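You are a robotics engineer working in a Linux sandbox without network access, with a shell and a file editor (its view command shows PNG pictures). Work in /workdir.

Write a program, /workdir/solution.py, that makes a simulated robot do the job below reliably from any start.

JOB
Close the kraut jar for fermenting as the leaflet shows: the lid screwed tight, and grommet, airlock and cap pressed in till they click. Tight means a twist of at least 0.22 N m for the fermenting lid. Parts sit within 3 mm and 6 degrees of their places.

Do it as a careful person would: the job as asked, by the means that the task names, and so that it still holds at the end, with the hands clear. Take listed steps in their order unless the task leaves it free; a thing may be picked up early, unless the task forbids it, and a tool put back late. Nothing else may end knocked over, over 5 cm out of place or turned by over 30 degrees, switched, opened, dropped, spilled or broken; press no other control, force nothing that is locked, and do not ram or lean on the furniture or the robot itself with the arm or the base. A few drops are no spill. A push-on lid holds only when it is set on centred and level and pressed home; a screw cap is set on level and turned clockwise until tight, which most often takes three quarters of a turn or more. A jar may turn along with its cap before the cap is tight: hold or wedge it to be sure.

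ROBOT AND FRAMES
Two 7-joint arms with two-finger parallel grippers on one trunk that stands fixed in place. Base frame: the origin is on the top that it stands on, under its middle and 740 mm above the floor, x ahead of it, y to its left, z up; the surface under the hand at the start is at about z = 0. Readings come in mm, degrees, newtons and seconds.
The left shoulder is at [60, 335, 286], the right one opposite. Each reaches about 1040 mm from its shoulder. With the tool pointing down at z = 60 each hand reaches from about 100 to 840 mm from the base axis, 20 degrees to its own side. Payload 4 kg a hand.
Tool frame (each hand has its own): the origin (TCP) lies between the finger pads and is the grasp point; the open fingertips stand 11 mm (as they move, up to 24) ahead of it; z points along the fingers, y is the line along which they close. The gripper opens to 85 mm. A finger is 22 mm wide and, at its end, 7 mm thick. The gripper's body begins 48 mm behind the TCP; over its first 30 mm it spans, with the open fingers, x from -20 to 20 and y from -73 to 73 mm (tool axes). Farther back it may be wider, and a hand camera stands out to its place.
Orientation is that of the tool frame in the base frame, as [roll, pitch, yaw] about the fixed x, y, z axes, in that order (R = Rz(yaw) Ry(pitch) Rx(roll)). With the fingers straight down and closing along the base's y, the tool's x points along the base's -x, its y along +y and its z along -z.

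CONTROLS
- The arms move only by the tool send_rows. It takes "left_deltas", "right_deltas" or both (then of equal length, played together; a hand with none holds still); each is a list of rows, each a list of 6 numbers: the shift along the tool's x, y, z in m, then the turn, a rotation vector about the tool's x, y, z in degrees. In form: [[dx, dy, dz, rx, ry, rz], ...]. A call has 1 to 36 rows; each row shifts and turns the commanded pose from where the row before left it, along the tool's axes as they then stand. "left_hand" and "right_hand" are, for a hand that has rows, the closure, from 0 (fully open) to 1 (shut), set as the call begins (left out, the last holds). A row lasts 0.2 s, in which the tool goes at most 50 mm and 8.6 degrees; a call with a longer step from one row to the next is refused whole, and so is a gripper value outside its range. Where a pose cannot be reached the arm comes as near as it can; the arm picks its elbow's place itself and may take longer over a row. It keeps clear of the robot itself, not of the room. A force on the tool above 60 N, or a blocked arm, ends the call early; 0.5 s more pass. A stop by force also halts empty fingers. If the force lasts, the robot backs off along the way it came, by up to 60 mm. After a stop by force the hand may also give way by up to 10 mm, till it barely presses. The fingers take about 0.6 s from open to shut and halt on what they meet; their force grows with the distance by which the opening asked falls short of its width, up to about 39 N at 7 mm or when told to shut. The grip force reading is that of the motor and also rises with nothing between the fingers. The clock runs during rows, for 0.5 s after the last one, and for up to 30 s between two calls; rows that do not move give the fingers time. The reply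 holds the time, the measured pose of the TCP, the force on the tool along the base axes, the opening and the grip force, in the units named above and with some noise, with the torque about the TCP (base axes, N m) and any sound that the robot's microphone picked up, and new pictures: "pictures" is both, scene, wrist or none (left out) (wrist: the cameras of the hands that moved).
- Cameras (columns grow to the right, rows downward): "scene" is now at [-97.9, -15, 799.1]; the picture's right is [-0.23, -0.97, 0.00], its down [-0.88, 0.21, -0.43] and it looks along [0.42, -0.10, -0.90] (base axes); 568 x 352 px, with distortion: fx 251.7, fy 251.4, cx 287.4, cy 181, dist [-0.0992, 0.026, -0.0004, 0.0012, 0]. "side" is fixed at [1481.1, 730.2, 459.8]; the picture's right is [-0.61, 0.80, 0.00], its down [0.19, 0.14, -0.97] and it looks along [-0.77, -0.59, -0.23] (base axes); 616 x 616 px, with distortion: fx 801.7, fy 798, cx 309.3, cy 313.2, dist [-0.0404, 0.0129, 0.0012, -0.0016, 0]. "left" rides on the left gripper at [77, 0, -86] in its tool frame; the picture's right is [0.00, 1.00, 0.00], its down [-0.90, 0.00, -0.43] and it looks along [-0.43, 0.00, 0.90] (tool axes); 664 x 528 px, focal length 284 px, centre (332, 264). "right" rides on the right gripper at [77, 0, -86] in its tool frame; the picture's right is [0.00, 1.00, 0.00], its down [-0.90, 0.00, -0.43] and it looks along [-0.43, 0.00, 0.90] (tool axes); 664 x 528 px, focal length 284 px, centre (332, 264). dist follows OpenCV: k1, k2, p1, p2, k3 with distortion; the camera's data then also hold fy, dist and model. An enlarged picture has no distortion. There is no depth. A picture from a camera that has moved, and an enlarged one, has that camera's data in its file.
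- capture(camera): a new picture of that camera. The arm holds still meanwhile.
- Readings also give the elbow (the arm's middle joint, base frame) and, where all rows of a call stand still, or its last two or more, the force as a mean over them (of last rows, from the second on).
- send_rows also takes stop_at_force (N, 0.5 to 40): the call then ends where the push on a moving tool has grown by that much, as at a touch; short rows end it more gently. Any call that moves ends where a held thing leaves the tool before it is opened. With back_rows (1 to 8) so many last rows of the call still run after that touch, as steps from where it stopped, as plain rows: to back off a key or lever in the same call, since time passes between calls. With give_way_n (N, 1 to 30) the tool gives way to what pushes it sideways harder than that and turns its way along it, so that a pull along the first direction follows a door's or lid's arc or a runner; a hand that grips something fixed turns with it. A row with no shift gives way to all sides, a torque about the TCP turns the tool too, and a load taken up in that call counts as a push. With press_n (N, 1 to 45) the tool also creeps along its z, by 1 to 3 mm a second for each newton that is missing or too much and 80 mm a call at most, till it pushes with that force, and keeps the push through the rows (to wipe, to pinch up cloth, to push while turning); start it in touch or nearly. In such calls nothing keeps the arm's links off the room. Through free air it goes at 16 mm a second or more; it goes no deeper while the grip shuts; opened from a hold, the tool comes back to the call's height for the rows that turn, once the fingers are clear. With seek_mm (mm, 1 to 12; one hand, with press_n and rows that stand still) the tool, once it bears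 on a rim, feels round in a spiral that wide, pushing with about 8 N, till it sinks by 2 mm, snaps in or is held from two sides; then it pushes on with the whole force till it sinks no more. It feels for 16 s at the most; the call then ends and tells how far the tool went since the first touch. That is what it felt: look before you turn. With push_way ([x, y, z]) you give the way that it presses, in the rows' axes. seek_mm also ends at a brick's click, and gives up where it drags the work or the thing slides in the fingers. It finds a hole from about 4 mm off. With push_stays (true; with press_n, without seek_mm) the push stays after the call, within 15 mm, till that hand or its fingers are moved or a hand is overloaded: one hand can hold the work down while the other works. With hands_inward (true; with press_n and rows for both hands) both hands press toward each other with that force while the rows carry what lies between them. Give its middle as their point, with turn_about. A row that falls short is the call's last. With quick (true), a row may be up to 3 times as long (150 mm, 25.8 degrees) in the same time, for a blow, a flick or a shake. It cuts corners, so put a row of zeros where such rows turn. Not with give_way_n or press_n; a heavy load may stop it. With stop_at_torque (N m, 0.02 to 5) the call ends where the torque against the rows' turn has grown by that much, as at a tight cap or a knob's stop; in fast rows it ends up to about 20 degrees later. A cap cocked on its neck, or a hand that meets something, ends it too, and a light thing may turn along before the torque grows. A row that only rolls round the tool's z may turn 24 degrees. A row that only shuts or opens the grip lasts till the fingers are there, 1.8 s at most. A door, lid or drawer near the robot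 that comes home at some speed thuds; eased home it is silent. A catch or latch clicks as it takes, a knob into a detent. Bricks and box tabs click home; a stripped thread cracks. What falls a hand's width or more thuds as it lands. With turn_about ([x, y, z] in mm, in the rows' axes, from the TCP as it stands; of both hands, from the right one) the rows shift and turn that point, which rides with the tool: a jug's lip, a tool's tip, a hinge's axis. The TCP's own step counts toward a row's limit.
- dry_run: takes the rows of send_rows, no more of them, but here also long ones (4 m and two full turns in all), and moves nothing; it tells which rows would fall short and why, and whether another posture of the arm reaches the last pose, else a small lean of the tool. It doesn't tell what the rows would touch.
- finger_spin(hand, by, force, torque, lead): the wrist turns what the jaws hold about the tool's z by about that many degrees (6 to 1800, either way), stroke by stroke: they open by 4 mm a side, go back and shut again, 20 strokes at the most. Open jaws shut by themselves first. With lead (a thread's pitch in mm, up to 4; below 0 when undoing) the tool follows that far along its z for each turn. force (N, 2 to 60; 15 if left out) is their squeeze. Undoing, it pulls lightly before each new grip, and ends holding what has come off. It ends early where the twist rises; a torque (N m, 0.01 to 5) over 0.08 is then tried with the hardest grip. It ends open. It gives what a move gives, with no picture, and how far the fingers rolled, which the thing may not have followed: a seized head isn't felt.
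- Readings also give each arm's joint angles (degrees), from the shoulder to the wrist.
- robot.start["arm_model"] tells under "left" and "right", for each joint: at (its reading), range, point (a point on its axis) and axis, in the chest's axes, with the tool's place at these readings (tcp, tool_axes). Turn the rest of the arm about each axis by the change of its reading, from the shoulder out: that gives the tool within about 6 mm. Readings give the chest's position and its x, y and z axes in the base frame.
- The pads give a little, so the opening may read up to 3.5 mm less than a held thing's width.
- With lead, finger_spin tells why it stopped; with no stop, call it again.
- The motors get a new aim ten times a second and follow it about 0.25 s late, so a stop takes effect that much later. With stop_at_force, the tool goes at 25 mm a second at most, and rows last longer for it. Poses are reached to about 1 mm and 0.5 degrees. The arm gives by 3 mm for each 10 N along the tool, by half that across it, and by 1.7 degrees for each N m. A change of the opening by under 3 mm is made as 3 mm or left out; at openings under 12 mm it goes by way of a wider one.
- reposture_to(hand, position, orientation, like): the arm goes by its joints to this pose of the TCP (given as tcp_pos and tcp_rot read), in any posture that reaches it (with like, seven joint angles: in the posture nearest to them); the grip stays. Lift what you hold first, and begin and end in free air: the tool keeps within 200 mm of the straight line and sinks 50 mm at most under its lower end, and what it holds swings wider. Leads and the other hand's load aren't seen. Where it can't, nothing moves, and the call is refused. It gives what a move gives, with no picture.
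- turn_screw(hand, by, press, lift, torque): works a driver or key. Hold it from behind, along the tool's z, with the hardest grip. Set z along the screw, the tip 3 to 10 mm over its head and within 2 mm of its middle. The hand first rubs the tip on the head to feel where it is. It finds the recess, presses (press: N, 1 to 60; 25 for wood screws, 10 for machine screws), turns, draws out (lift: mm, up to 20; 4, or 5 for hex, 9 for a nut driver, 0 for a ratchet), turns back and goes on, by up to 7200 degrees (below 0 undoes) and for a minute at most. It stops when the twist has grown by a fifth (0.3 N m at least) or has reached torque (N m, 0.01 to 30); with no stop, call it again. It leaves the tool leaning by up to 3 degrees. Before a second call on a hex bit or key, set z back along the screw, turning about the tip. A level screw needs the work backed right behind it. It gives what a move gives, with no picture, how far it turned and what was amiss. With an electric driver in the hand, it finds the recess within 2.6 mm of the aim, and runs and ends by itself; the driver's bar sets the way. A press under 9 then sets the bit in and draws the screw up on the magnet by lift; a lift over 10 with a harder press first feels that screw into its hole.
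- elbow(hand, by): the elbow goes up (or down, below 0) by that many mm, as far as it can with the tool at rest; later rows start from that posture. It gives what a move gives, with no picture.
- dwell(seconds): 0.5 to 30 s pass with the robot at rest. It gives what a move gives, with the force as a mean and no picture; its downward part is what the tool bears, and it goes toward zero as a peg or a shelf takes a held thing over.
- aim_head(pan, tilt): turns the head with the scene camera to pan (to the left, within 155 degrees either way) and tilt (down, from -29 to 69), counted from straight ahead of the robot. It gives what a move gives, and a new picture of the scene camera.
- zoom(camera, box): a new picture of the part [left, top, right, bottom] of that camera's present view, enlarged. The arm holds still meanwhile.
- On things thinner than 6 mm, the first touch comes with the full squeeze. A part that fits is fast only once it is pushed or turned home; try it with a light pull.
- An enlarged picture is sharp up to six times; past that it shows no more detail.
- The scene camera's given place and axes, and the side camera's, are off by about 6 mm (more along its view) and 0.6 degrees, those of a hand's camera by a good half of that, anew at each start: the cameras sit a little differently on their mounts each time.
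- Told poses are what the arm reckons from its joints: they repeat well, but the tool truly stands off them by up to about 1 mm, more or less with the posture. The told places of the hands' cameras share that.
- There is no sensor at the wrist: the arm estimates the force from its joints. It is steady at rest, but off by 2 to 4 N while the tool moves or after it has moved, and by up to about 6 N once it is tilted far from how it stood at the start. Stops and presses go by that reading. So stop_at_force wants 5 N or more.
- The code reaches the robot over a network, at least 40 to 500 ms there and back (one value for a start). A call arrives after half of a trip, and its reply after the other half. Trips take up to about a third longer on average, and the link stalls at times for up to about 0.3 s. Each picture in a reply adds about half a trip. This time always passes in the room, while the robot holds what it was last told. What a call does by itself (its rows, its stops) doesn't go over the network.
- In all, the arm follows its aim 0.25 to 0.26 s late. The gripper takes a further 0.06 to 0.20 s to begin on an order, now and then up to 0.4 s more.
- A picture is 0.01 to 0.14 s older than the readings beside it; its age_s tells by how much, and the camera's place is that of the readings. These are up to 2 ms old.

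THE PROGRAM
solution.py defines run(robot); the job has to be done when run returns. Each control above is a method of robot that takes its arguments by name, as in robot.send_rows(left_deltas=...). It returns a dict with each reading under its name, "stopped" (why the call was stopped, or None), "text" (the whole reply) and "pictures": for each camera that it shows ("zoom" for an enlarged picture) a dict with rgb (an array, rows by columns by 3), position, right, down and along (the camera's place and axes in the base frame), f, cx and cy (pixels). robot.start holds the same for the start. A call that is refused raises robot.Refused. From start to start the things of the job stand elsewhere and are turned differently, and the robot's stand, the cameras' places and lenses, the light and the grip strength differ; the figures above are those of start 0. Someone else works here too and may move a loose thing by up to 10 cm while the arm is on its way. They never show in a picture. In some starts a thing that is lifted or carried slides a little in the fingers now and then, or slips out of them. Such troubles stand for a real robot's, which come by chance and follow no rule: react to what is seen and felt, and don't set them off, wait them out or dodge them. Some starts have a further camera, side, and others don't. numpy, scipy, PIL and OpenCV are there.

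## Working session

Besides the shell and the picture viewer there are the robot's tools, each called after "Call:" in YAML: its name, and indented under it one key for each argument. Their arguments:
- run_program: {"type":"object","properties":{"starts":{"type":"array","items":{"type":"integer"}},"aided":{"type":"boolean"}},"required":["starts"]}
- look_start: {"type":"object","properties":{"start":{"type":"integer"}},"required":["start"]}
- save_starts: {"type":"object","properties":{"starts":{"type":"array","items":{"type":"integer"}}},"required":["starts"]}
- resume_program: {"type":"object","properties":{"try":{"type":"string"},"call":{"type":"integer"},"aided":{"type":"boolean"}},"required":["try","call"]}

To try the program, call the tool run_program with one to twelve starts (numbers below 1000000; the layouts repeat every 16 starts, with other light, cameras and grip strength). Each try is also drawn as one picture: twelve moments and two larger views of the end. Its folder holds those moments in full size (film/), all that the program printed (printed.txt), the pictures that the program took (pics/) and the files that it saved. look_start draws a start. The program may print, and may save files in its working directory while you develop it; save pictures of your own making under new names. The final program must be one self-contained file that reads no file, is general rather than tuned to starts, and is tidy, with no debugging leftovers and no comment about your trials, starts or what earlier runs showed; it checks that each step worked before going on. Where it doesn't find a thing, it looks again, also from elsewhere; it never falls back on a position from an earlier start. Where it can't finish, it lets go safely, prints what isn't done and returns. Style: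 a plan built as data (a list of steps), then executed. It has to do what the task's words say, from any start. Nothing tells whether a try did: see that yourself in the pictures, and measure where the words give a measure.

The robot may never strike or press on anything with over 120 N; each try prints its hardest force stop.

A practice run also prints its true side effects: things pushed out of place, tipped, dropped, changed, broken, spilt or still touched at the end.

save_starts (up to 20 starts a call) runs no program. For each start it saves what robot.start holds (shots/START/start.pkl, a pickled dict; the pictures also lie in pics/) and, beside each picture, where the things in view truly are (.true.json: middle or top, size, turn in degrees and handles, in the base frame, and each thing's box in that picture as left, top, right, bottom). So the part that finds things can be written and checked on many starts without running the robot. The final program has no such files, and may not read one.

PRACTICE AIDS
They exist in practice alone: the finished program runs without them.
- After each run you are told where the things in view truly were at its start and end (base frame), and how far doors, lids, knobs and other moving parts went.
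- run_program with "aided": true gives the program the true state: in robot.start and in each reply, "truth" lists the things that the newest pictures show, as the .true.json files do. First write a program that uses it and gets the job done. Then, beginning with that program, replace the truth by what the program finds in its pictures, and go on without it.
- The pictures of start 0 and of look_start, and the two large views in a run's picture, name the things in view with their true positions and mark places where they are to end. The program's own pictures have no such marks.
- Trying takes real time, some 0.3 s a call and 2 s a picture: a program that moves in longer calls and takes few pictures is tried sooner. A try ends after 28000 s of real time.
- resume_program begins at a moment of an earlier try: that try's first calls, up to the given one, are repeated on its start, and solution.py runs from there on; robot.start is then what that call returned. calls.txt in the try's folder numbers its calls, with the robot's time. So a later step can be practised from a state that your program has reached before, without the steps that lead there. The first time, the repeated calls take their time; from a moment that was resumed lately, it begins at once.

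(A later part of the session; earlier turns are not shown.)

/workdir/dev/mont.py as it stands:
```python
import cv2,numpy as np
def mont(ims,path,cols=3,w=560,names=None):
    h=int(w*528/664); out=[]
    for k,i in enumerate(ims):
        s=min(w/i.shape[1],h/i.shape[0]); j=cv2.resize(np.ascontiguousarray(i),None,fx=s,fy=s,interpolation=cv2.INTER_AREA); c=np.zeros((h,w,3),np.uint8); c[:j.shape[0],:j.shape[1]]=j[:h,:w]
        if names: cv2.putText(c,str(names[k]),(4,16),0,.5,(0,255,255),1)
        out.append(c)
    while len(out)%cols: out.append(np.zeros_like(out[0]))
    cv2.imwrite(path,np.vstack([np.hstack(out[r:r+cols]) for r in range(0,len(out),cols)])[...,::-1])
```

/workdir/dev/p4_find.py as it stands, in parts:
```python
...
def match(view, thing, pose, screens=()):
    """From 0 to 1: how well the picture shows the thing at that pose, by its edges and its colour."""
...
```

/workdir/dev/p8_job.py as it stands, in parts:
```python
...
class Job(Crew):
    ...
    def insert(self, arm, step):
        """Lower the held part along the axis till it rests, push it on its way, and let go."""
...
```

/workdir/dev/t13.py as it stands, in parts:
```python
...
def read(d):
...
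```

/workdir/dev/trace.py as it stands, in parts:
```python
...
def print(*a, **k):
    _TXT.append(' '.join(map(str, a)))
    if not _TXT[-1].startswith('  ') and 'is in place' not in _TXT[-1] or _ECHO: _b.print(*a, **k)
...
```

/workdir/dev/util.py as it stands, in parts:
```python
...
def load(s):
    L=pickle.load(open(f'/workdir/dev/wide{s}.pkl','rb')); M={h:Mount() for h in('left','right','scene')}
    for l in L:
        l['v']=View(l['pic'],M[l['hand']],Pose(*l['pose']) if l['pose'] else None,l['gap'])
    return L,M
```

View /workdir/runs/070_start186/film.png

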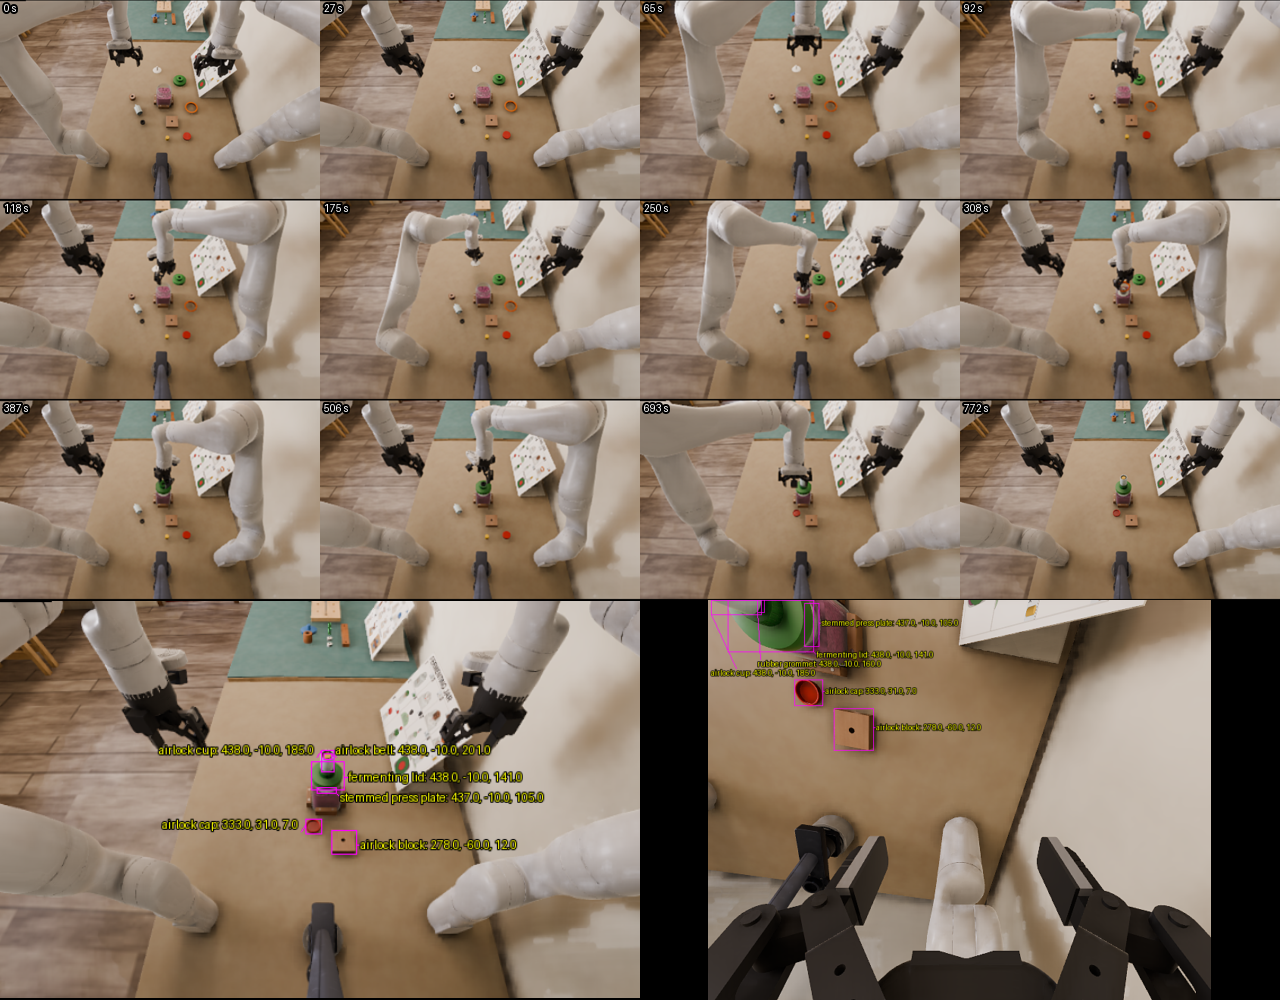

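```bash
cd /workdir; cat > dev/drift.py <<'E'
import pickle,sys,glob,re
import numpy as np
for d in sorted(glob.glob('runs/%s_*'%sys.argv[1])):
    log=pickle.load(open(d+'/rec.pkl','rb'))
    T=open(d+'/trace.txt').read().split('\n')
    out=[];jar=None;cur={};last=None
    for l in T:
        m=re.match(r'\s+#(\d+) TRUTH (.*)',l)
        if m:
            w=m.group(2).split()
            for n,c in zip(w[::2],w[1::2]): cur[n]=np.array(list(map(int,c.split(','))))
            if 'plate' in cur and cur['plate'][2]<108 and np.linalg.norm((cur['plate']-cur['jar'])[:2])<12:
                p=tuple(int(v) for v in (cur['plate']-cur['jar'])[:2])
                wt=tuple(int(v) for v in (cur['weight']-cur['jar'])[:2]) if 'weight' in cur and cur['weight'][2]<105 else None
                if (p,wt)!=last:
                    last=(p,wt); i=int(m.group(1)); k=log[i][1]
                    kind=log[i][0][:6]+('P%d'%k['press_n'] if 'press_n' in k else '')+('H' if 'left_hand' in k or 'right_hand' in k else '')
                    out.append('%d%s:%d,%d'%(i,kind.replace('send_r','').replace('repost','R').replace('finger','SPIN'),*p)+('/%d,%d'%wt if wt else ''))
        m=re.match(r'the (\w+) is in place',l)
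        if m: out.append('<'+m.group(1)[:4]+'>')
        m=re.match(r'\s+#(\d+) t\d+ inspect plate.*from jar \[(.*)\]',l)
        if m: out.append('[%s]'%','.join(m.group(2).split()))
    print(d[-3:],' '.join(out))
E
python dev/drift.py 070
```

```text
186 65:0,0 [0.1,-0.1] <plat> 80:0,0/16,208 81R:0,0 91H:2,1/3,1 <weig> [2.2,1.2] 106H:-1,-1/-1,-1 [-1.,-0.6] <plat> <seal> [-0.8,-1.] <plat> 191SPIN:-1,0/-1,0 <lid> <grom> <cup> <bell>
187 90:0,1 [0.3,0.6] <plat> 106:0,1/252,45 107R:0,1 116:0,0 117H:0,0/1,0 <weig> [0.5,0.7] <plat> <seal> [0.4,0.5] <plat> 191H:1,1/1,1 201H:1,1/2,1 204H:2,1/2,1 206SPIN:1,2/1,2 <lid> 235P9:0,2/1,2 <grom> <cup> <bell> <cap>
188 67:1,0 [0.8,-0.] <plat> 82:1,0/239,22 83R:1,0 93H:1,0/2,0 <weig> [0.9,0.1] <plat> <seal> [0.9,-0.] <plat> 183SPIN:1,0/1,0 <lid> 225P25:1,-1/1,-1 <grom> <cup> <bell> <cap>
189 64:0,0 [-0.5,-0.2] <plat> 79:0,0/72,123 80R:0,0 90H:0,0/0,-1 <weig> [-0.2,-0.2] <plat> <seal> [-0.2,-0.4] <plat> 175H:0,0/0,0 180SPIN:-1,0/0,0 <lid> <grom> <cup> <bell> <cap>
190 66:0,1 [0.4,0.3] <plat> 81:0,1/-84,121 82R:0,1 92H:8,3/8,3 <weig> [8.3,2.6] 107H:0,1/-1,1 [-0.1,0.8] <plat> <seal> [-0.3,1.] <plat> 178H:-1,1/-1,1 <lid> <grom> <cup> <bell> <cap>
191 64:0,1 [-0.2,0.8] <plat> 79:0,1/71,127 80R:0,1 89:0,0 90H:-8,-3/-8,-4 <weig> [-7.8,-3.1] 105H:-1,-2/-1,-2 [-1.,-1.7] 116H:0,-1/0,-2 [-0.4,-0.6] <plat> <seal> [-0.2,-0.8] <plat> 186H:0,-2/0,-3 <lid> <grom> <cup> <bell> <cap>
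192 65:0,-1 [0.1,-0.5] <plat> 81:0,-1/277,9 82R:0,-1 95H:0,0/-1,0 <weig> [-0.4,-0.2] <plat> <seal> [-0.2,0.] <plat> 184SPIN:-1,-1/-2,-1 <lid> <grom> <cup> <bell> <cap>
193 63:0,0 [-0.,0.2] <plat> 78:0,0/272,-77 79R:0,0 89H:0,0/0,1 <weig> [-0.1,0.1] <plat> <seal> [0.,0.2] <plat> 163H:-1,0/0,1 173H:1,1/1,2 178SPIN:0,1/1,1 <lid> <grom> <cup> <bell> <cap>
194 66:0,0 67H:0,-1 [-0.2,0.] <plat> 82:0,-1/-159,-85 83R:0,-1 94H:0,-1/1,0 <weig> [-0.1,0.1] <plat> 153P10:0,0/1,1 <seal> [-0.2,0.1] <plat> 202H:0,0/1,0 212H:0,0/1,1 217SPIN:0,0/0,0 <lid> <grom> <cup> <bell> <cap>
195 60:0,0 [0.4,-0.1] <plat> 76:0,0/-201,-120 77R:0,0 86:0,-1 87H:0,-1/1,-1 <weig> [0.4,-0.9] <plat> <seal> [0.6,-0.5] <plat> 163H:1,-1/1,-2 178SPIN:0,-1/0,-1 <lid> <grom> <cup> <bell> <cap>
196 64:0,0 [0.3,-0.5] <plat> 79:0,0/183,90 80R:0,0 90H:-2,-2/-3,-2 <weig> [-2.,-1.5] 105H:-1,-1/0,-1 106H:-5,-4/-4,-4 [-4.8,-3.6] 116H:-1,-2/0,-2 [-0.8,-1.7] 127H:0,-1/0,-1 [-0.2,-1.1] <plat> 206:0,-1/0,-2 217:0,-1/0,-1 219P18:0,-1/0,-2 222P6:0,-1/0,-1 <seal> [-0.1,-1.1] <plat> 267SPIN:0,-2/0,-2 <lid> <grom> <cup> <bell> <cap>
197 64:-1,0 65H:0,0 [-0.3,-0.3] <plat> 79:0,0/55,110 80R:0,0 90H:6,6/6,7 <weig> [5.8,5.7] 105H:1,1/1,1 [0.9,0.8] <plat> <seal> [1.2,1.1] <plat> 176:2,1/2,1 192SPIN:1,1/1,1 <lid> <grom> <cup> <bell> <cap>
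```

```bash
cd /workdir
cat > dev/t18.py <<'E'
import pickle,sys,glob,re
import numpy as np
from scipy.spatial.transform import Rotation
np.set_printoptions(precision=1,suppress=True)
for part,z0,z1 in(('cap',226,236),('bell',238,247),('lid',152,168)):
  allo=[]
  for d in sorted(glob.glob('runs/070_*')):
    log=pickle.load(open(d+'/rec.pkl','rb'));o=[]
    for i,(n,k,r) in enumerate(log):
        if not isinstance(r,dict) or not r.get('truth') or n!='send_rows' or 'stop_at_force' not in k: continue
        t={x['name'].split()[-1]:np.array(x['centre']) for x in r['truth']}
        ref='cup' if part!='lid' else 'seal'
        if part in t and ref in t and z0<=t[part][2]<=z1 and np.linalg.norm((t[part]-t[ref])[:2])<5:
            h='left' if 'left_deltas' in k else 'right'
            R=Rotation.from_euler('xyz',r[h+'_tcp_rot'],degrees=True).as_matrix()
            o.append((i,(R.T@((t[part]-t[ref])*[1,1,0]))[:2],t[part][2]))
    if part=='cap': print(d[-3:],*['%d:%s z%d'%x for x in o])
    if o: allo.append(o[min(1,len(o)-1)][1])
  print(part,np.mean(allo,0),np.std(allo,0),len(allo))
for d in sorted(glob.glob('runs/070_*')):
    T=open(d+'/trace.txt').read().split('\n');s=[]
    for l in T:
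        m=re.match(r'\s+#(\d+) TRUTH.*bell (\d+,-?\d+),20[01]',l)
        if m:s.append(m.group(1)+':'+m.group(2))
        m=re.match(r'\s+#(\d+) t\d+ inspect bell.*from jar (.*)',l)
        if m:s.append(m.group(2))
    print(d[-3:],*s)
E
python dev/t18.py; cat dev/p3_view.py | sed -n 95,258p
```

```text
186
187 345:[0. 0.] z234 347:[ 1.4 -0. ] z233
188 355:[0.7 0.7] z235 357:[0.7 0.7] z232 365:[0. 0.] z234 367:[-0.7  0.7] z232
189 325:[0.7 0.7] z234 327:[0. 0.] z232 328:[ 0.7 -0.7] z226 335:[-0.7 -0.7] z235 337:[-0.7 -0.7] z232
190 340:[0.9 0.3] z235 342:[ 1.2 -0.7] z234 343:[0. 0.] z226 350:[0. 0.] z235 352:[0. 0.] z233
191 340:[ 1.4 -0.4] z235 342:[ 1.4 -0.4] z233 350:[0. 0.] z235 352:[0.9 0.5] z233
192 329:[-0.7 -0.7] z235 331:[0. 0.] z233 339:[-0.7 -0.7] z235 341:[-0.7  0.7] z233
193 312:[0. 0.] z234 314:[0. 0.] z233
194 356:[0. 0.] z235 358:[0.9 0.5] z232
195 319:[-0.5 -0.9] z235 321:[ 0.9 -0.5] z233 329:[0. 0.] z235 331:[0. 0.] z232
196 409:[0.2 1. ] z234 411:[0.2 1. ] z233
197 346:[0. 0.] z232 348:[0. 0.] z230 356:[-0.9  0.5] z233 358:[-0.5 -0.9] z231
cap [0.6 0.1] [0.5 0.5] 11
bell [0.6 0.3] [0.8 0.4] 12
lid [0.  0.1] [0.5 0.7] 12
186 308:438,-10 [ 0.7 -0.4]
187 323:440,-11 [ 1.9 -0.6]
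188 304:438,-10 [-0.1  0.9]
189 302:438,-11 [ 0.3 -1.3]
190 318:388,-61 [ 0.2 -0.9]
191 318:388,-59 [0.4 0.4] 369:388,-60 370:388,-59
192 306:387,-61 [-0.4 -1. ] 354:387,-60 355:387,-61 356:387,-60 357:387,-61 360:387,-60 361:387,-61
193 290:388,-61 [ 0.6 -0.7]
194 335:404,-107 [-0.5  0.7]
195 298:334,-36 [0.  0.7]
196 387:439,-61 [ 0.9 -0.8]
197 323:439,-10 [ 1.  -0.1]
        mask = np.zeros(self.rgb.shape[:2], np.uint8)
        camera = pose.inverse() @ self.camera
        if isinstance(shape.faces, np.ndarray):
            faces = self.project(shape.faces, camera)
        else:
            faces = [self.project(face, camera) for face in shape.faces]
        for face in faces:
            cv2.fillConvexPoly(mask, np.round(np.clip(face, -4000, 4000) * 8).astype(np.int32), 1, shift=3)
        return mask > 0


def tip_reach(gap):
    """How far the fingertips stand ahead of the TCP at an opening."""
    return np.sqrt(57.5 ** 2 - (gap / 2 - 5) ** 2) - 32.6


def finger_boxes(gap):
    """Pad, backing, knuckle, links and body of both fingers as (low, high) corners in the tool frame."""
    y, tip = gap / 2, tip_reach(gap)
    one = np.array([[(-11, y, tip - 38), (11, y + 7, tip)],
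                    [(-7.5, y + 7, tip - 43), (7.5, y + 14, tip - 6)],
                    [(-14, y - 1, tip - 56), (14, y + 31, tip - 38)],
                    [(-20, min(y, 0.6 * y + 4), -60), (20, 61 + 0.28 * y, tip - 56)],
                    [(-20, 0, -100), (20, 61 + 0.28 * y, -56)]])
    other = one.copy()
    other[:, :, 1] = -one[:, ::-1, 1]
    return np.concatenate([one, other])


def behind_fingers(points, eye, gap):
    """Which points (tool frame) the gripper hides from its own camera."""
    boxes = finger_boxes(gap) + vec(-0.8, 0.8)[:, None]
    way = (points - eye)[..., None, None, :] + 1e-9
    crossings = (boxes - eye) / way
    enter, leave = crossings.min(-2).max(-1), crossings.max(-2).min(-1)
    return ((enter < leave) & (enter < 1) & (leave > 0)).any(-1)


# ----------------------------------------------------------------------------- fitting shapes to edges

EDGE_FLOOR = 0.006


def in_sight(view, points, screens):
    """Which points are in the picture and not behind the fingers or one of the screens: (shape, pose) pairs."""
    seen = view.shows(points)
    for shape, pose in screens:
        seen &= ~shape.hides(pose.local(points), pose.local(view.camera.p))
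    return seen


def visible_edges(view, shape, pose, screens=()):
    """A thing's edge points in view: in its own frame, in the picture, and their normals there."""
    points, tangents = shape.outline(pose.local(view.camera.p))
    placed = pose.carry(points)
    seen = in_sight(view, placed, screens)
    pixels = view.project(placed[seen])
    along = view.project(pose.carry(points + 0.1 * tangents)[seen]) - pixels
    along /= np.linalg.norm(along, axis=1, keepdims=True) + 1e-12
    return points[seen], pixels, along[:, ::-1] * [1, -1]


def edge_profiles(view, pixels, normals, reach):
    """How sharply the colour changes at whole-pixel steps along each normal."""
    steps = np.arange(-reach - 1, reach + 2)
    across = pixels[:, None] + normals[:, None] * steps[:, None]
    along = normals[:, None, ::-1] * [1, -1]
    colours = sum(view.sample(across + along * side) for side in (-1.5, 0, 1.5)) / 3
    change = (colours[:, 2:] - colours[:, :-2]) / 2
    grey = change.mean(-1, keepdims=True)
    return np.sqrt(grey[..., 0] ** 2 + 3 * ((change - grey) ** 2).sum(-1))


def nearest_edges(view, pixels, normals, reach):
    """For each point, the offset along its normal to the likeliest edge, and how clear that edge is."""
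    reach = int(np.ceil(reach)) + 1
    strength = edge_profiles(view, pixels, normals, reach)
    before, middle, after = strength[:, :-2], strength[:, 1:-1], strength[:, 2:]
    steps = np.arange(1 - reach, reach)
    clear = np.where((middle > before) & (middle >= after), middle ** 2 / (middle ** 2 + EDGE_FLOOR ** 2), 0)
    best = (clear * np.sqrt(middle) * np.exp(-(steps / reach) ** 2 * 2)).argmax(1)
    rows = np.arange(len(pixels))
    a, b, c = before[rows, best], middle[rows, best], after[rows, best]
    return steps[best] + np.clip((a - c) / (2 * np.minimum(a - 2 * b + c, -1e-9)), -0.5, 0.5), clear[rows, best]


def fit_edges(sights, place, spread, reaches, screens=()):
    """Least squares on edges; gives the poses and the unknowns. sights: (view, shape) pairs; place(x) gives the
    shapes' poses; spread: how far each unknown is expected from zero; reaches: search widths in mm, round by round."""
    spread = np.array(spread, float)
    x = np.zeros(len(spread))
    for reach in reaches:
        found = []
        for (view, shape), pose in zip(sights, place(x)):
            points, pixels, normals = visible_edges(view, shape, pose, screens)
            width = max(2.0, reach * view.scale(pose.carry(shape.middle)))
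            offsets, clear = nearest_edges(view, pixels, normals, width) if len(points) else (np.zeros(0),) * 2
            found.append((points, normals, pixels + normals * offsets[:, None], clear, np.full(len(points), width)))

        def misses(values):
            return np.concatenate([((view.project(pose.carry(f[0])) - f[2]) * f[1]).sum(1)
                                   for (view, _), pose, f in zip(sights, place(values), found)])

        clear, width = (np.concatenate([f[i] for f in found]) for i in (3, 4))
        miss = misses(x)
        slopes = np.array([(misses(x + 0.01 * axis) - miss) / 0.01 for axis in np.eye(len(x))]).T
        step = np.zeros(len(x))
        for softness in (1.0, 0.6, 0.4, 0.3):
            weights = clear / (1 + ((miss + slopes @ step) / (softness * width)) ** 2) ** 2 / (0.5 * width) ** 2
            step = -np.linalg.solve(slopes.T @ (slopes * weights[:, None]) + np.diag(spread ** -2),
                                    slopes.T @ (weights * miss) + x / spread ** 2)
        x = x + step
    return place(x), x


def edge_support(view, shape, pose, screens=()):
    """The share of a thing's visible edges that the picture bears out."""
    points, pixels, normals = visible_edges(view, shape, pose, screens)
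    if len(points) < 20:
        return 0.0
    width = max(1.2, 0.4 * view.scale(pose.carry(shape.middle)))
    offsets, clear = nearest_edges(view, pixels, normals, 2 * width)
    return float(np.mean(clear * (np.abs(offsets) < width)))


def edge_votes(view, shape, pose, shifts, spacing, screens):
    """How much edge the outline meets under each of these shifts."""
    points, _, normals = visible_edges(view, shape, pose, screens)
    if len(points) < 20:
        return np.zeros(len(shifts))
    every = 1 + len(points) // 250
    points, normals = points[::every], normals[::every]
    width = max(1.0, spacing * view.scale(pose.carry(shape.middle)))
    soft = view.smooth if width < 1.3 else cv2.GaussianBlur(view.smooth, (0, 0), 0.6 * width)
    moved = view.project(pose.carry(points) + shifts[:, None])
    change = (view.sample(moved + normals * width, soft) - view.sample(moved - normals * width, soft)) / 2
    grey = change.mean(-1, keepdims=True)
    strength = np.sqrt(grey[..., 0] ** 2 + 3 * ((change - grey) ** 2).sum(-1))
    return (strength / (strength + 4 * EDGE_FLOOR)).mean(1)


def slide_to_edges(views, shape, pose, ways, reach, screens=()):
    """The pose, shifted along two directions by up to reach mm, whose outline meets the most edges."""
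    scale = max(view.scale(pose.carry(shape.middle)) for view in views)
    ticks = np.linspace(-reach, reach, int(np.clip(reach * scale, 5, 14)) * 2 + 1)
    shifts = np.stack(np.meshgrid(ticks, ticks), -1).reshape(-1, 2) @ np.array(ways)
    votes = sum(edge_votes(view, shape, pose, shifts, ticks[1] - ticks[0], screens) for view in views)
    return pose.shifted(shifts[votes.argmax()]) if votes.any() else pose


LEVEL = (vec(1, 0, 0), vec(0, 1, 0))
FINE = (2.5, 1.5, 1.0, 0.6, 0.4, 0.4)


def fit_pose(views, shape, pose, spread, reaches=FINE, screens=()):
    """Refine a pose; spread gives the play in x, y, z (mm) and about them (degrees), 0 where it is fixed."""
    free = np.flatnonzero(spread)

    def place(x):
        step = np.zeros(6)
        step[free] = x
        return [pose.nudged(step, shape.middle)] * len(views)

    return fit_edges([(view, shape) for view in views], place, np.array(spread)[free], reaches, screens)[0][0]
```

```bash
cd /workdir; cat dev/pics.py; grep -nE "measure (left|right) lid|inspect lid|in hand grommet" runs/070_start191/trace.txt | cut -c1-140; ls runs/070_start191/pics/*.png | wc -l; python - <<'E'
import pickle
log=pickle.load(open('runs/070_start191/rec.pkl','rb'))
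n=0
for i,(name,k,r) in enumerate(log):
    if isinstance(r,dict) and r.get('pictures'):
        if 170<i<235: print(n,i,name,k.get('box'))
        n+=1
E
ls runs/070_start191/pics/*.png | sed -n '48,62p'; cat dev/p4_find.py | sed -n 1,175p
```

```text
import glob,cv2,sys
sys.path.insert(0,'/workdir/dev')
from mont import mont
d=glob.glob('/workdir/runs/%s*'%sys.argv[1])[0]
f=[x for n in sys.argv[2:] for x in sorted(glob.glob(d+'/pics/%03d_*.png'%int(n)))]
mont([cv2.imread(x)[...,::-1] for x in f],'/tmp/m.png',2 if len(f) in(2,4) else 3,480,[x.split('/')[-1] for x in f])
73:  #171 t369 measure left lid 0.90 [637.2  98.2   0. ] tilt 0.0 change [-0.5  1.6  0. ]
79:  #192 t398 inspect lid 0.71 [387.  -61.5 128.4] tilt 0.3 from jar [ 0.3 -0.5]
83:  #208 t475 inspect lid 0.88 [386.9 -60.7 121.7] tilt 0.3 from jar [0.2 0.3]
88:  #219 t495 in hand grommet 0.91 slid [-0.6  0.9  0.4] tipped [-0.  0.  0.] gap 17.2
89:  #221 t496 measure right lid 0.92 [387.4 -60.1 121. ] tilt 0.2 change [-0.1 -0.5 -0.7]
90:  #224 t499 in hand grommet 0.92 slid [ 0.4 -0.4 -0.2] tipped [-0.  0.  0.] gap 25.6 seat [-0.4 -0.5  0. ]
94
50 171 zoom [207, 150, 441, 336]
51 178 zoom [146, 173, 490, 446]
52 180 zoom [178, 49, 467, 279]
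53 183 zoom [148, 171, 492, 444]
54 190 zoom [187, 154, 458, 369]
55 192 zoom [185, 154, 456, 369]
56 206 zoom [186, 155, 456, 370]
57 208 zoom [186, 154, 456, 369]
58 212 zoom [269, 183, 394, 282]
59 219 zoom [245, 227, 418, 365]
60 221 zoom [150, 0, 516, 291]
61 224 zoom [247, 229, 420, 366]
62 231 zoom [257, 204, 407, 324]
63 233 zoom [256, 205, 407, 325]
runs/070_start191/pics/174_zoom.png
runs/070_start191/pics/177_zoom.png
runs/070_start191/pics/192_zoom.png
runs/070_start191/pics/194_zoom.png
runs/070_start191/pics/197_zoom.png
runs/070_start191/pics/200_zoom.png
runs/070_start191/pics/204_zoom.png
runs/070_start191/pics/211_zoom.png
runs/070_start191/pics/213_zoom.png
runs/070_start191/pics/217_zoom.png
runs/070_start191/pics/224_zoom.png
runs/070_start191/pics/226_zoom.png
runs/070_start191/pics/242_zoom.png
runs/070_start191/pics/244_zoom.png
runs/070_start191/pics/248_zoom.png


# ----------------------------------------------------------------------------- finding things

@dataclass
class Sighting:
    view: View
    pose: Pose
    score: float


def stands(pose):
    return pose.z[2] > 0.9


def lies(pose):
    return abs(pose.z[2]) <= 0.9


def share_in_view(view, shape, pose, screens=()):
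    outline = shape.outline(pose.local(view.camera.p))[0]
    return len(visible_edges(view, shape, pose, screens)[0]) / max(len(outline), 1)


def match(view, thing, pose, screens=()):
    """From 0 to 1: how well the picture shows the thing at that pose, by its edges and its colour."""
    if share_in_view(view, thing.shape, pose, screens) < 0.4:
        return 0.0
    support = edge_support(view, thing.shape, pose, screens)
    skin = pose.carry(thing.shape.skin)
    pixels = view.project(skin[in_sight(view, skin, [(thing.shape, pose), *screens])]).round().astype(int)
    share = view.coloured(thing.colour)[pixels[:, 1], pixels[:, 0]].sum() / max(len(pixels), 1)
    return support * float(np.interp(share, (0.05, 0.4), (0.85 if thing.dark_hole else 0.0, 1.0)))


def on_table(places):
    distances = np.hypot(places[..., 0], places[..., 1])
    return (distances > 62) & (distances < 1150) & (places[..., 0] > -150)


def blobs(view, mask, z, least, most):
    """The patches of a mask that would cover between least and most mm^2 at the height z: (place, patch)."""
    _, labels, stats, centres = cv2.connectedComponentsWithStats(mask.astype(np.uint8))
    places = view.on_level(centres, z)
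    depths = view.camera.local(places)[:, 2]
    areas = stats[:, 4] * (depths / view.f) ** 2 * depths / np.linalg.norm(places - view.camera.p, axis=1)
    good = (areas > least) & (areas < most) & (stats[:, 4] > 5) & on_table(places) & view.shows(places)
    return [(places[i], labels == i) for i in sorted(np.flatnonzero(good[1:]) + 1, key=lambda i: -areas[i])]


def likely_places(view, thing, ignore):
    """Where patches of the thing's colour, or dark spots like its hole, lie in a picture."""
    shape = thing.shape
    plan = np.pi * shape.radius ** 2
    mask = cv2.morphologyEx((view.coloured(thing.colour) & ~ignore).astype(np.uint8), cv2.MORPH_OPEN, np.ones((2, 2)))
    found = blobs(view, mask, shape.height / 2, 0.12 * plan, 2 * plan + 4 * shape.radius * shape.height)[:6]
    if thing.dark_hole:
        value = view.hsv[..., 2]
        size = int(28 * view.scale(view.on_level(view.size / 2, 0))) | 1
        dark = value < 0.72 * cv2.morphologyEx(value, cv2.MORPH_CLOSE, np.ones((size + 4, size + 4)))
        for place, _ in blobs(view, dark & ~ignore, shape.height, 30, 260):
            around = np.median(view.sample(view.project(place + ring(14, 0)[0])[None], view.hsv)[0], 0)
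            if 10 < around[0] < 36 and around[2] > 0.55:
                found.append((place, None))
    return found


def first_guesses(view, thing, place, patch, tilt):
    """The resting poses at a place that are worth fitting."""
    shape = thing.shape
    if isinstance(shape, Prism):
        return [shape.resting(place, 0, yaw) for yaw in (0, 22, 45, 68)]
    if tilt % 180 == 0:
        return [shape.resting(place, tilt)]
    if patch is None:
        return []
    rated = []
    for yaw in range(0, 360, 18):
        pose = shape.resting(place, tilt, yaw)
        cover = cv2.moments(view.cover(shape, pose).astype(np.uint8))
        if cover["m00"]:
            pose = pose.shifted(place - view.on_level(vec(cover["m10"], cover["m01"]) / cover["m00"], place[2]))
            cover = view.cover(shape, pose)
            rated.append((np.count_nonzero(cover & patch) / np.count_nonzero(cover | patch), yaw, pose))
    rated.sort(key=lambda entry: -entry[0])
    opposite = [entry for entry in rated if abs(wrap(entry[1] - rated[0][1])) > 120]
    return [pose for overlap, _, pose in rated[:1] + opposite[:1] if overlap > 0.35]


def settle(views, shape, pose, reach, screens=()):
    """Fit a resting thing: it may shift over its support and turn about the upright."""
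    turns = isinstance(shape, Prism) or abs(pose.z[2]) < 0.99
    pose = slide_to_edges(views, shape, pose, LEVEL, reach, screens)
    return fit_pose(views, shape, pose, (3, 3, 0, 0, 0, 10 if turns else 0), (3, 2, 1.2, 0.7, 0.4), screens)


def sightings(view, thing, tilts, ignore, near=None, within=np.inf):
    """All places in one picture where the thing seems to rest, the best first."""
    found = []
    for place, patch in likely_places(view, thing, ignore):
        if near is not None and np.hypot(*(place - near)[:2]) > within:
            continue
        for tilt in tilts:
            for guess in first_guesses(view, thing, place, patch, tilt):
                if share_in_view(view, thing.shape, guess) > 0.6:
                    pose = settle([view], thing.shape, guess, 5 if patch is None else 6 + thing.shape.radius / 4)
                    found.append(Sighting(view, pose, match(view, thing, pose)))
    return sorted((s for s in found if s.score > 0.5), key=lambda s: -s.score)


def agreed(found, shape):
    """Of sightings from several pictures, those of the one place that has the most support: one per picture."""
    middles = np.array([s.pose.carry(shape.middle) for s in found]).reshape(-1, 3)
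    groups = []
    for middle in middles:
        close = [s for s, other in zip(found, middles) if np.linalg.norm(other - middle) < 22]
        groups.append(list({id(s.view): s for s in sorted(close, key=lambda s: s.score)}.values()))
    return max(groups, key=lambda group: sum((s.score - 0.45) ** 2 for s in group), default=[])


def best_rest(views, thing, guesses, reach, screens=()):
    """How well the best of some resting poses suits the pictures, and that pose. A lying one is also tried end for end.
    No two pictures quite agree, so each may shift it a little before it is judged."""
    shape, fits = thing.shape, []
    turned = [(guess.nudged(vec(0, 0, 0, 0, 0, 180), shape.belly), 0.04) for guess in guesses if lies(guess)]
    for guess, doubt in [(guess, 0.0) for guess in guesses] + turned:
        pose = settle(views, shape, guess, reach, screens)
        own = [fit_pose([view], shape, pose, (1, 1, 0, 0, 0, 0), FINE[1:], screens) for view in views]
        fits.append((np.mean([match(view, thing, seen, screens) for view, seen in zip(views, own)]) - doubt, pose))
    return max(fits, key=lambda fit: fit[0])


def best_fit(thing, group):
    """How well the best resting pose suits all pictures of a group of sightings, and that pose."""
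    views, guesses = list(dict.fromkeys(s.view for s in group)), []
    for s in sorted(group, key=lambda s: -s.score):
        if all(angle_between(s.pose.z, guess.z) > 25 for guess in guesses):
            guesses.append(s.pose)
    return best_rest(views, thing, guesses, 6)


def fit_raised(views, shape, pose, screens, play=3.0, reach=5.0):
    """Fit a part on the jar, where it may also stand high or lean."""
    pose = slide_to_edges(views, shape, pose, LEVEL, reach, screens)
    return fit_pose(views, shape, pose, (2, 2, play, 1.5 * play, 1.5 * play, 0), (play,) + FINE, screens)


def fit_in_hand(view, part, held):
    """A held part's pose in the tool frame, and how well it matches. Between the pads it may have slid or tipped,
    and rubber is squashed."""
    tool, shape, soft = view.tool, part.shape, part.grip.squashes > 0

    def squashed(extra=0.0):
        return tool @ Pose(R=np.diag([1, min(1, view.gap / part.grip.width - 0.02) + extra if soft else 1, 1]))

    def moved(start, x):
        return start.nudged(x[:6], start.local(vec(0, 0, 12)))

    fits, shifted, loose = [], (2, 0.5, 1, 0.03, 0.03, 0.03, 0.02), (2, 0.5, 2, 2, 5, 2, 0.02)
    guesses = [(0, 0, shifted), (0, 0, loose)] + [(tip, 16, loose) for tip in (0, 6, -6, 14, -14, 25, -25, 40, -40)]
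    for tip, reach, spread in guesses:
        start = moved(held, vec(0, 0, 0, 0, tip, 0))
        if reach:
            shift = slide_to_edges([view], shape, squashed() @ start, tool.R.T[::2], reach).p - (squashed() @ start).p
            start = start.shifted(shift @ tool.R)
        (pose,), x = fit_edges([(view, shape)], lambda x: [squashed(x[6]) @ moved(start, x)], spread, FINE)
        score = (match(view, part, pose) + edge_support(view, shape, pose)) / 2
        fits.append((score - 0.002 * (abs(tip) + reach), moved(start, x)))
        if fits[-1][0] > 0.78:
            break
    return max(fits, key=lambda fit: fit[0])


def jar_place(views):
    """The middle of the largest patch of kraut, or None."""
```

```bash
cd /workdir; python dev/pics.py 070_start191 242 244 248 226; sed -n 1,141p dev/p2_shapes.py | sed -n 1,95p
```

```text
# ----------------------------------------------------------------------------- shapes

def ring(radius, z, count=None, centre=(0, 0)):
    """Points and tangents of a level circle."""
    a = np.linspace(0, 2 * np.pi, count or int(np.clip(radius * 4, 24, 110)), endpoint=False)
    points = np.c_[centre[0] + radius * np.cos(a), centre[1] + radius * np.sin(a), np.full(len(a), float(z))]
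    return points, np.c_[-np.sin(a), np.cos(a), 0 * a]


def line(a, b, spacing=2.0):
    """Points and tangents of a straight edge."""
    a, b = np.asarray(a, float), np.asarray(b, float)
    count = max(2, int(np.linalg.norm(b - a) / spacing))
    return a + (np.arange(count)[:, None] + 0.5) / count * (b - a), np.tile(unit(b - a), (count, 1))


def loop(corners, spacing=2.0):
    return [line(a, b, spacing) for a, b in zip(corners, np.roll(corners, -1, 0))]


def joined(curves):
    return np.vstack([c[0] for c in curves]), np.vstack([c[1] for c in curves])


class Shape:
    """A solid with its edges, faces and points spread over its skin, in its own frame, standing on z = 0."""

    edges = faces = skin = None
    radius = height = 0.0

    def contours(self, eye):
        return []

    @property
    def middle(self):
        return vec(0, 0, self.height / 2)

    def hides(self, points, eye):
        """Which points lie behind the solid as seen from the eye."""
        return np.zeros(len(points), bool)

    def outline(self, eye):
        """The edge points, with their tangents, that the eye can see."""
        points, tangents = joined(self.edges + self.contours(eye))
        seen = ~self.hides(points, eye)
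        return points[seen], tangents[seen]


class Round(Shape):
    """A turned part. Its profile lists (radius, z) round the section; a third value marks a soft edge."""

    GRID = 5

    def __init__(self, *profile):
        self.profile = np.array([p[:2] for p in profile], float)
        self.radius, self.height = self.profile.max(0)
        self.belly = UP * self.profile[self.profile[:, 0] == self.radius, 1].mean()
        self.edges = [ring(p[0], p[1]) for p in profile if p[0] > 0 and len(p) == 2]
        section = np.zeros((int(self.height * self.GRID) + 9, int(self.radius * self.GRID) + 9), np.uint8)
        corners = self.profile * self.GRID + [0, 4]
        cv2.fillPoly(section, [np.round(corners).astype(np.int32)], 1)
        self.section = cv2.erode(section, np.ones((3, 3), np.uint8)) > 0
        rings = np.array([ring(r, z, 28)[0] for r, z in self.profile])
        onward = np.roll(rings, -1, 0)
        self.faces = np.stack([rings, np.roll(rings, -1, 1), np.roll(onward, -1, 1), onward], 2).reshape(-1, 4, 3)
        spacing = 1.5 + self.radius / 8
        along = np.vstack([side[0] for side in loop(np.c_[self.profile, 0 * self.profile[:, 0]], spacing)])
        self.skin = np.vstack([ring(r, z, 1 + int(5 * r / spacing))[0] for r, z, _ in along if r > 0])

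    def resting(self, place, tilt=0.0, yaw=0.0):
        """Its pose on the table, with the middle over a place and the axis tipped over toward yaw."""
        R = turn(np.cross(UP, heading(yaw)) * tilt)
        lowest = (self.profile @ vec(-np.sin(np.radians(tilt)), R[2, 2])).min()
        return Pose(vec(*(place[:2] - (R @ self.middle)[:2]), -lowest), R)

    def hides(self, points, eye):
        way = eye - points
        way /= np.linalg.norm(way, axis=1, keepdims=True)
        probes = points[:, None] + way[:, None] * np.arange(0.9, np.hypot(2 * self.radius, self.height), 1.4)[:, None]
        rows = np.clip(np.round(probes[..., 2] * self.GRID).astype(int) + 4, 0, self.section.shape[0] - 1)
        columns = np.round(np.hypot(probes[..., 0], probes[..., 1]) * self.GRID).astype(int)
        return self.section[rows, np.minimum(columns, self.section.shape[1] - 1)].any(1)

    def contours(self, eye):
        curves = []
        for (r, z), (r_next, z_next) in zip(self.profile, np.roll(self.profile, -1, 0)):
            if r == r_next and z_next - z > 4 and 0 < r < np.hypot(*eye[:2]):
                spread = np.degrees(np.arccos(r / np.hypot(*eye[:2])))
                for side in (-spread, spread):
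                    foot = r * heading(bearing(eye) + side)
                    curves.append(line(foot + UP * z, foot + UP * z_next, 1.5))
        return curves


class Prism(Shape):
```

View /tmp/m.png

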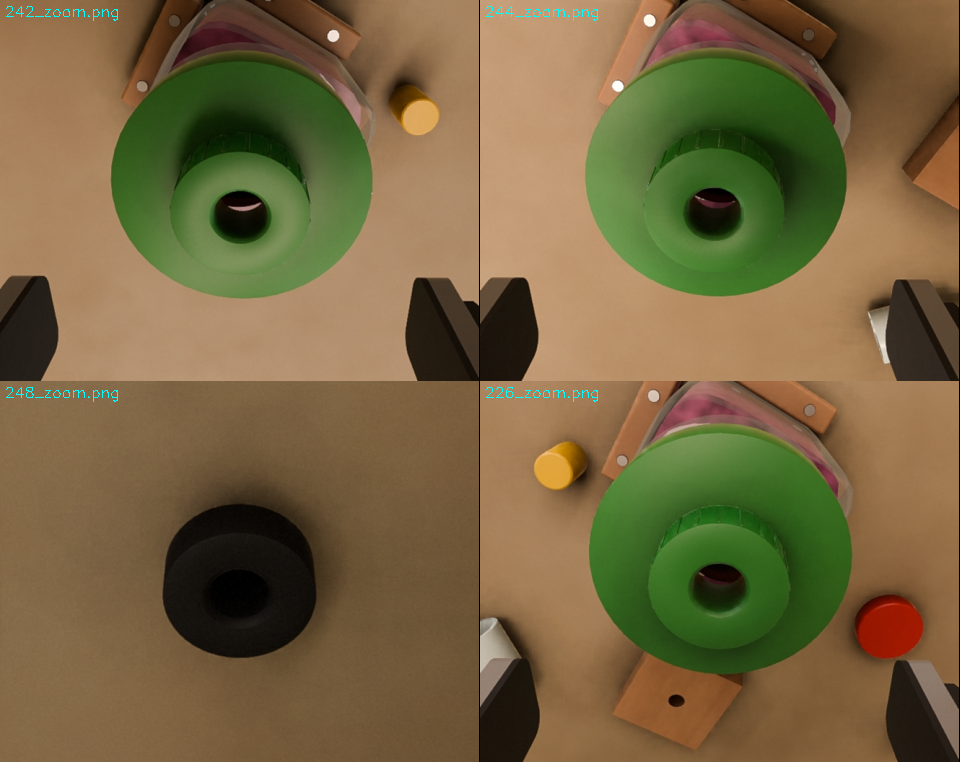

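```bash
cd /workdir; python - <<'E'
import pickle,glob,re,sys,cv2
sys.path.insert(0,'dev')
from mont import mont
ims=[];tags=[]
for d in sorted(glob.glob('runs/070_*'))[1:10]:
    log=pickle.load(open(d+'/rec.pkl','rb'))
    calls=[i for i,(n,k,r) in enumerate(log) if n=='zoom']
    files=sorted(glob.glob(d+'/pics/*_zoom.png'))
    T=open(d+'/trace.txt').read()
    i=[int(m.group(1)) for m in re.finditer(r'#(\d+) t\d+ measure \w+ lid .* 1[12]\d\.',T)][0]
    im=cv2.imread(files[calls.index(i)])[...,::-1]; ims.append(im); tags.append(d[-3:])
mont(ims,'/tmp/m.png',3,420,tags)
E
```

```text
(no output)
```

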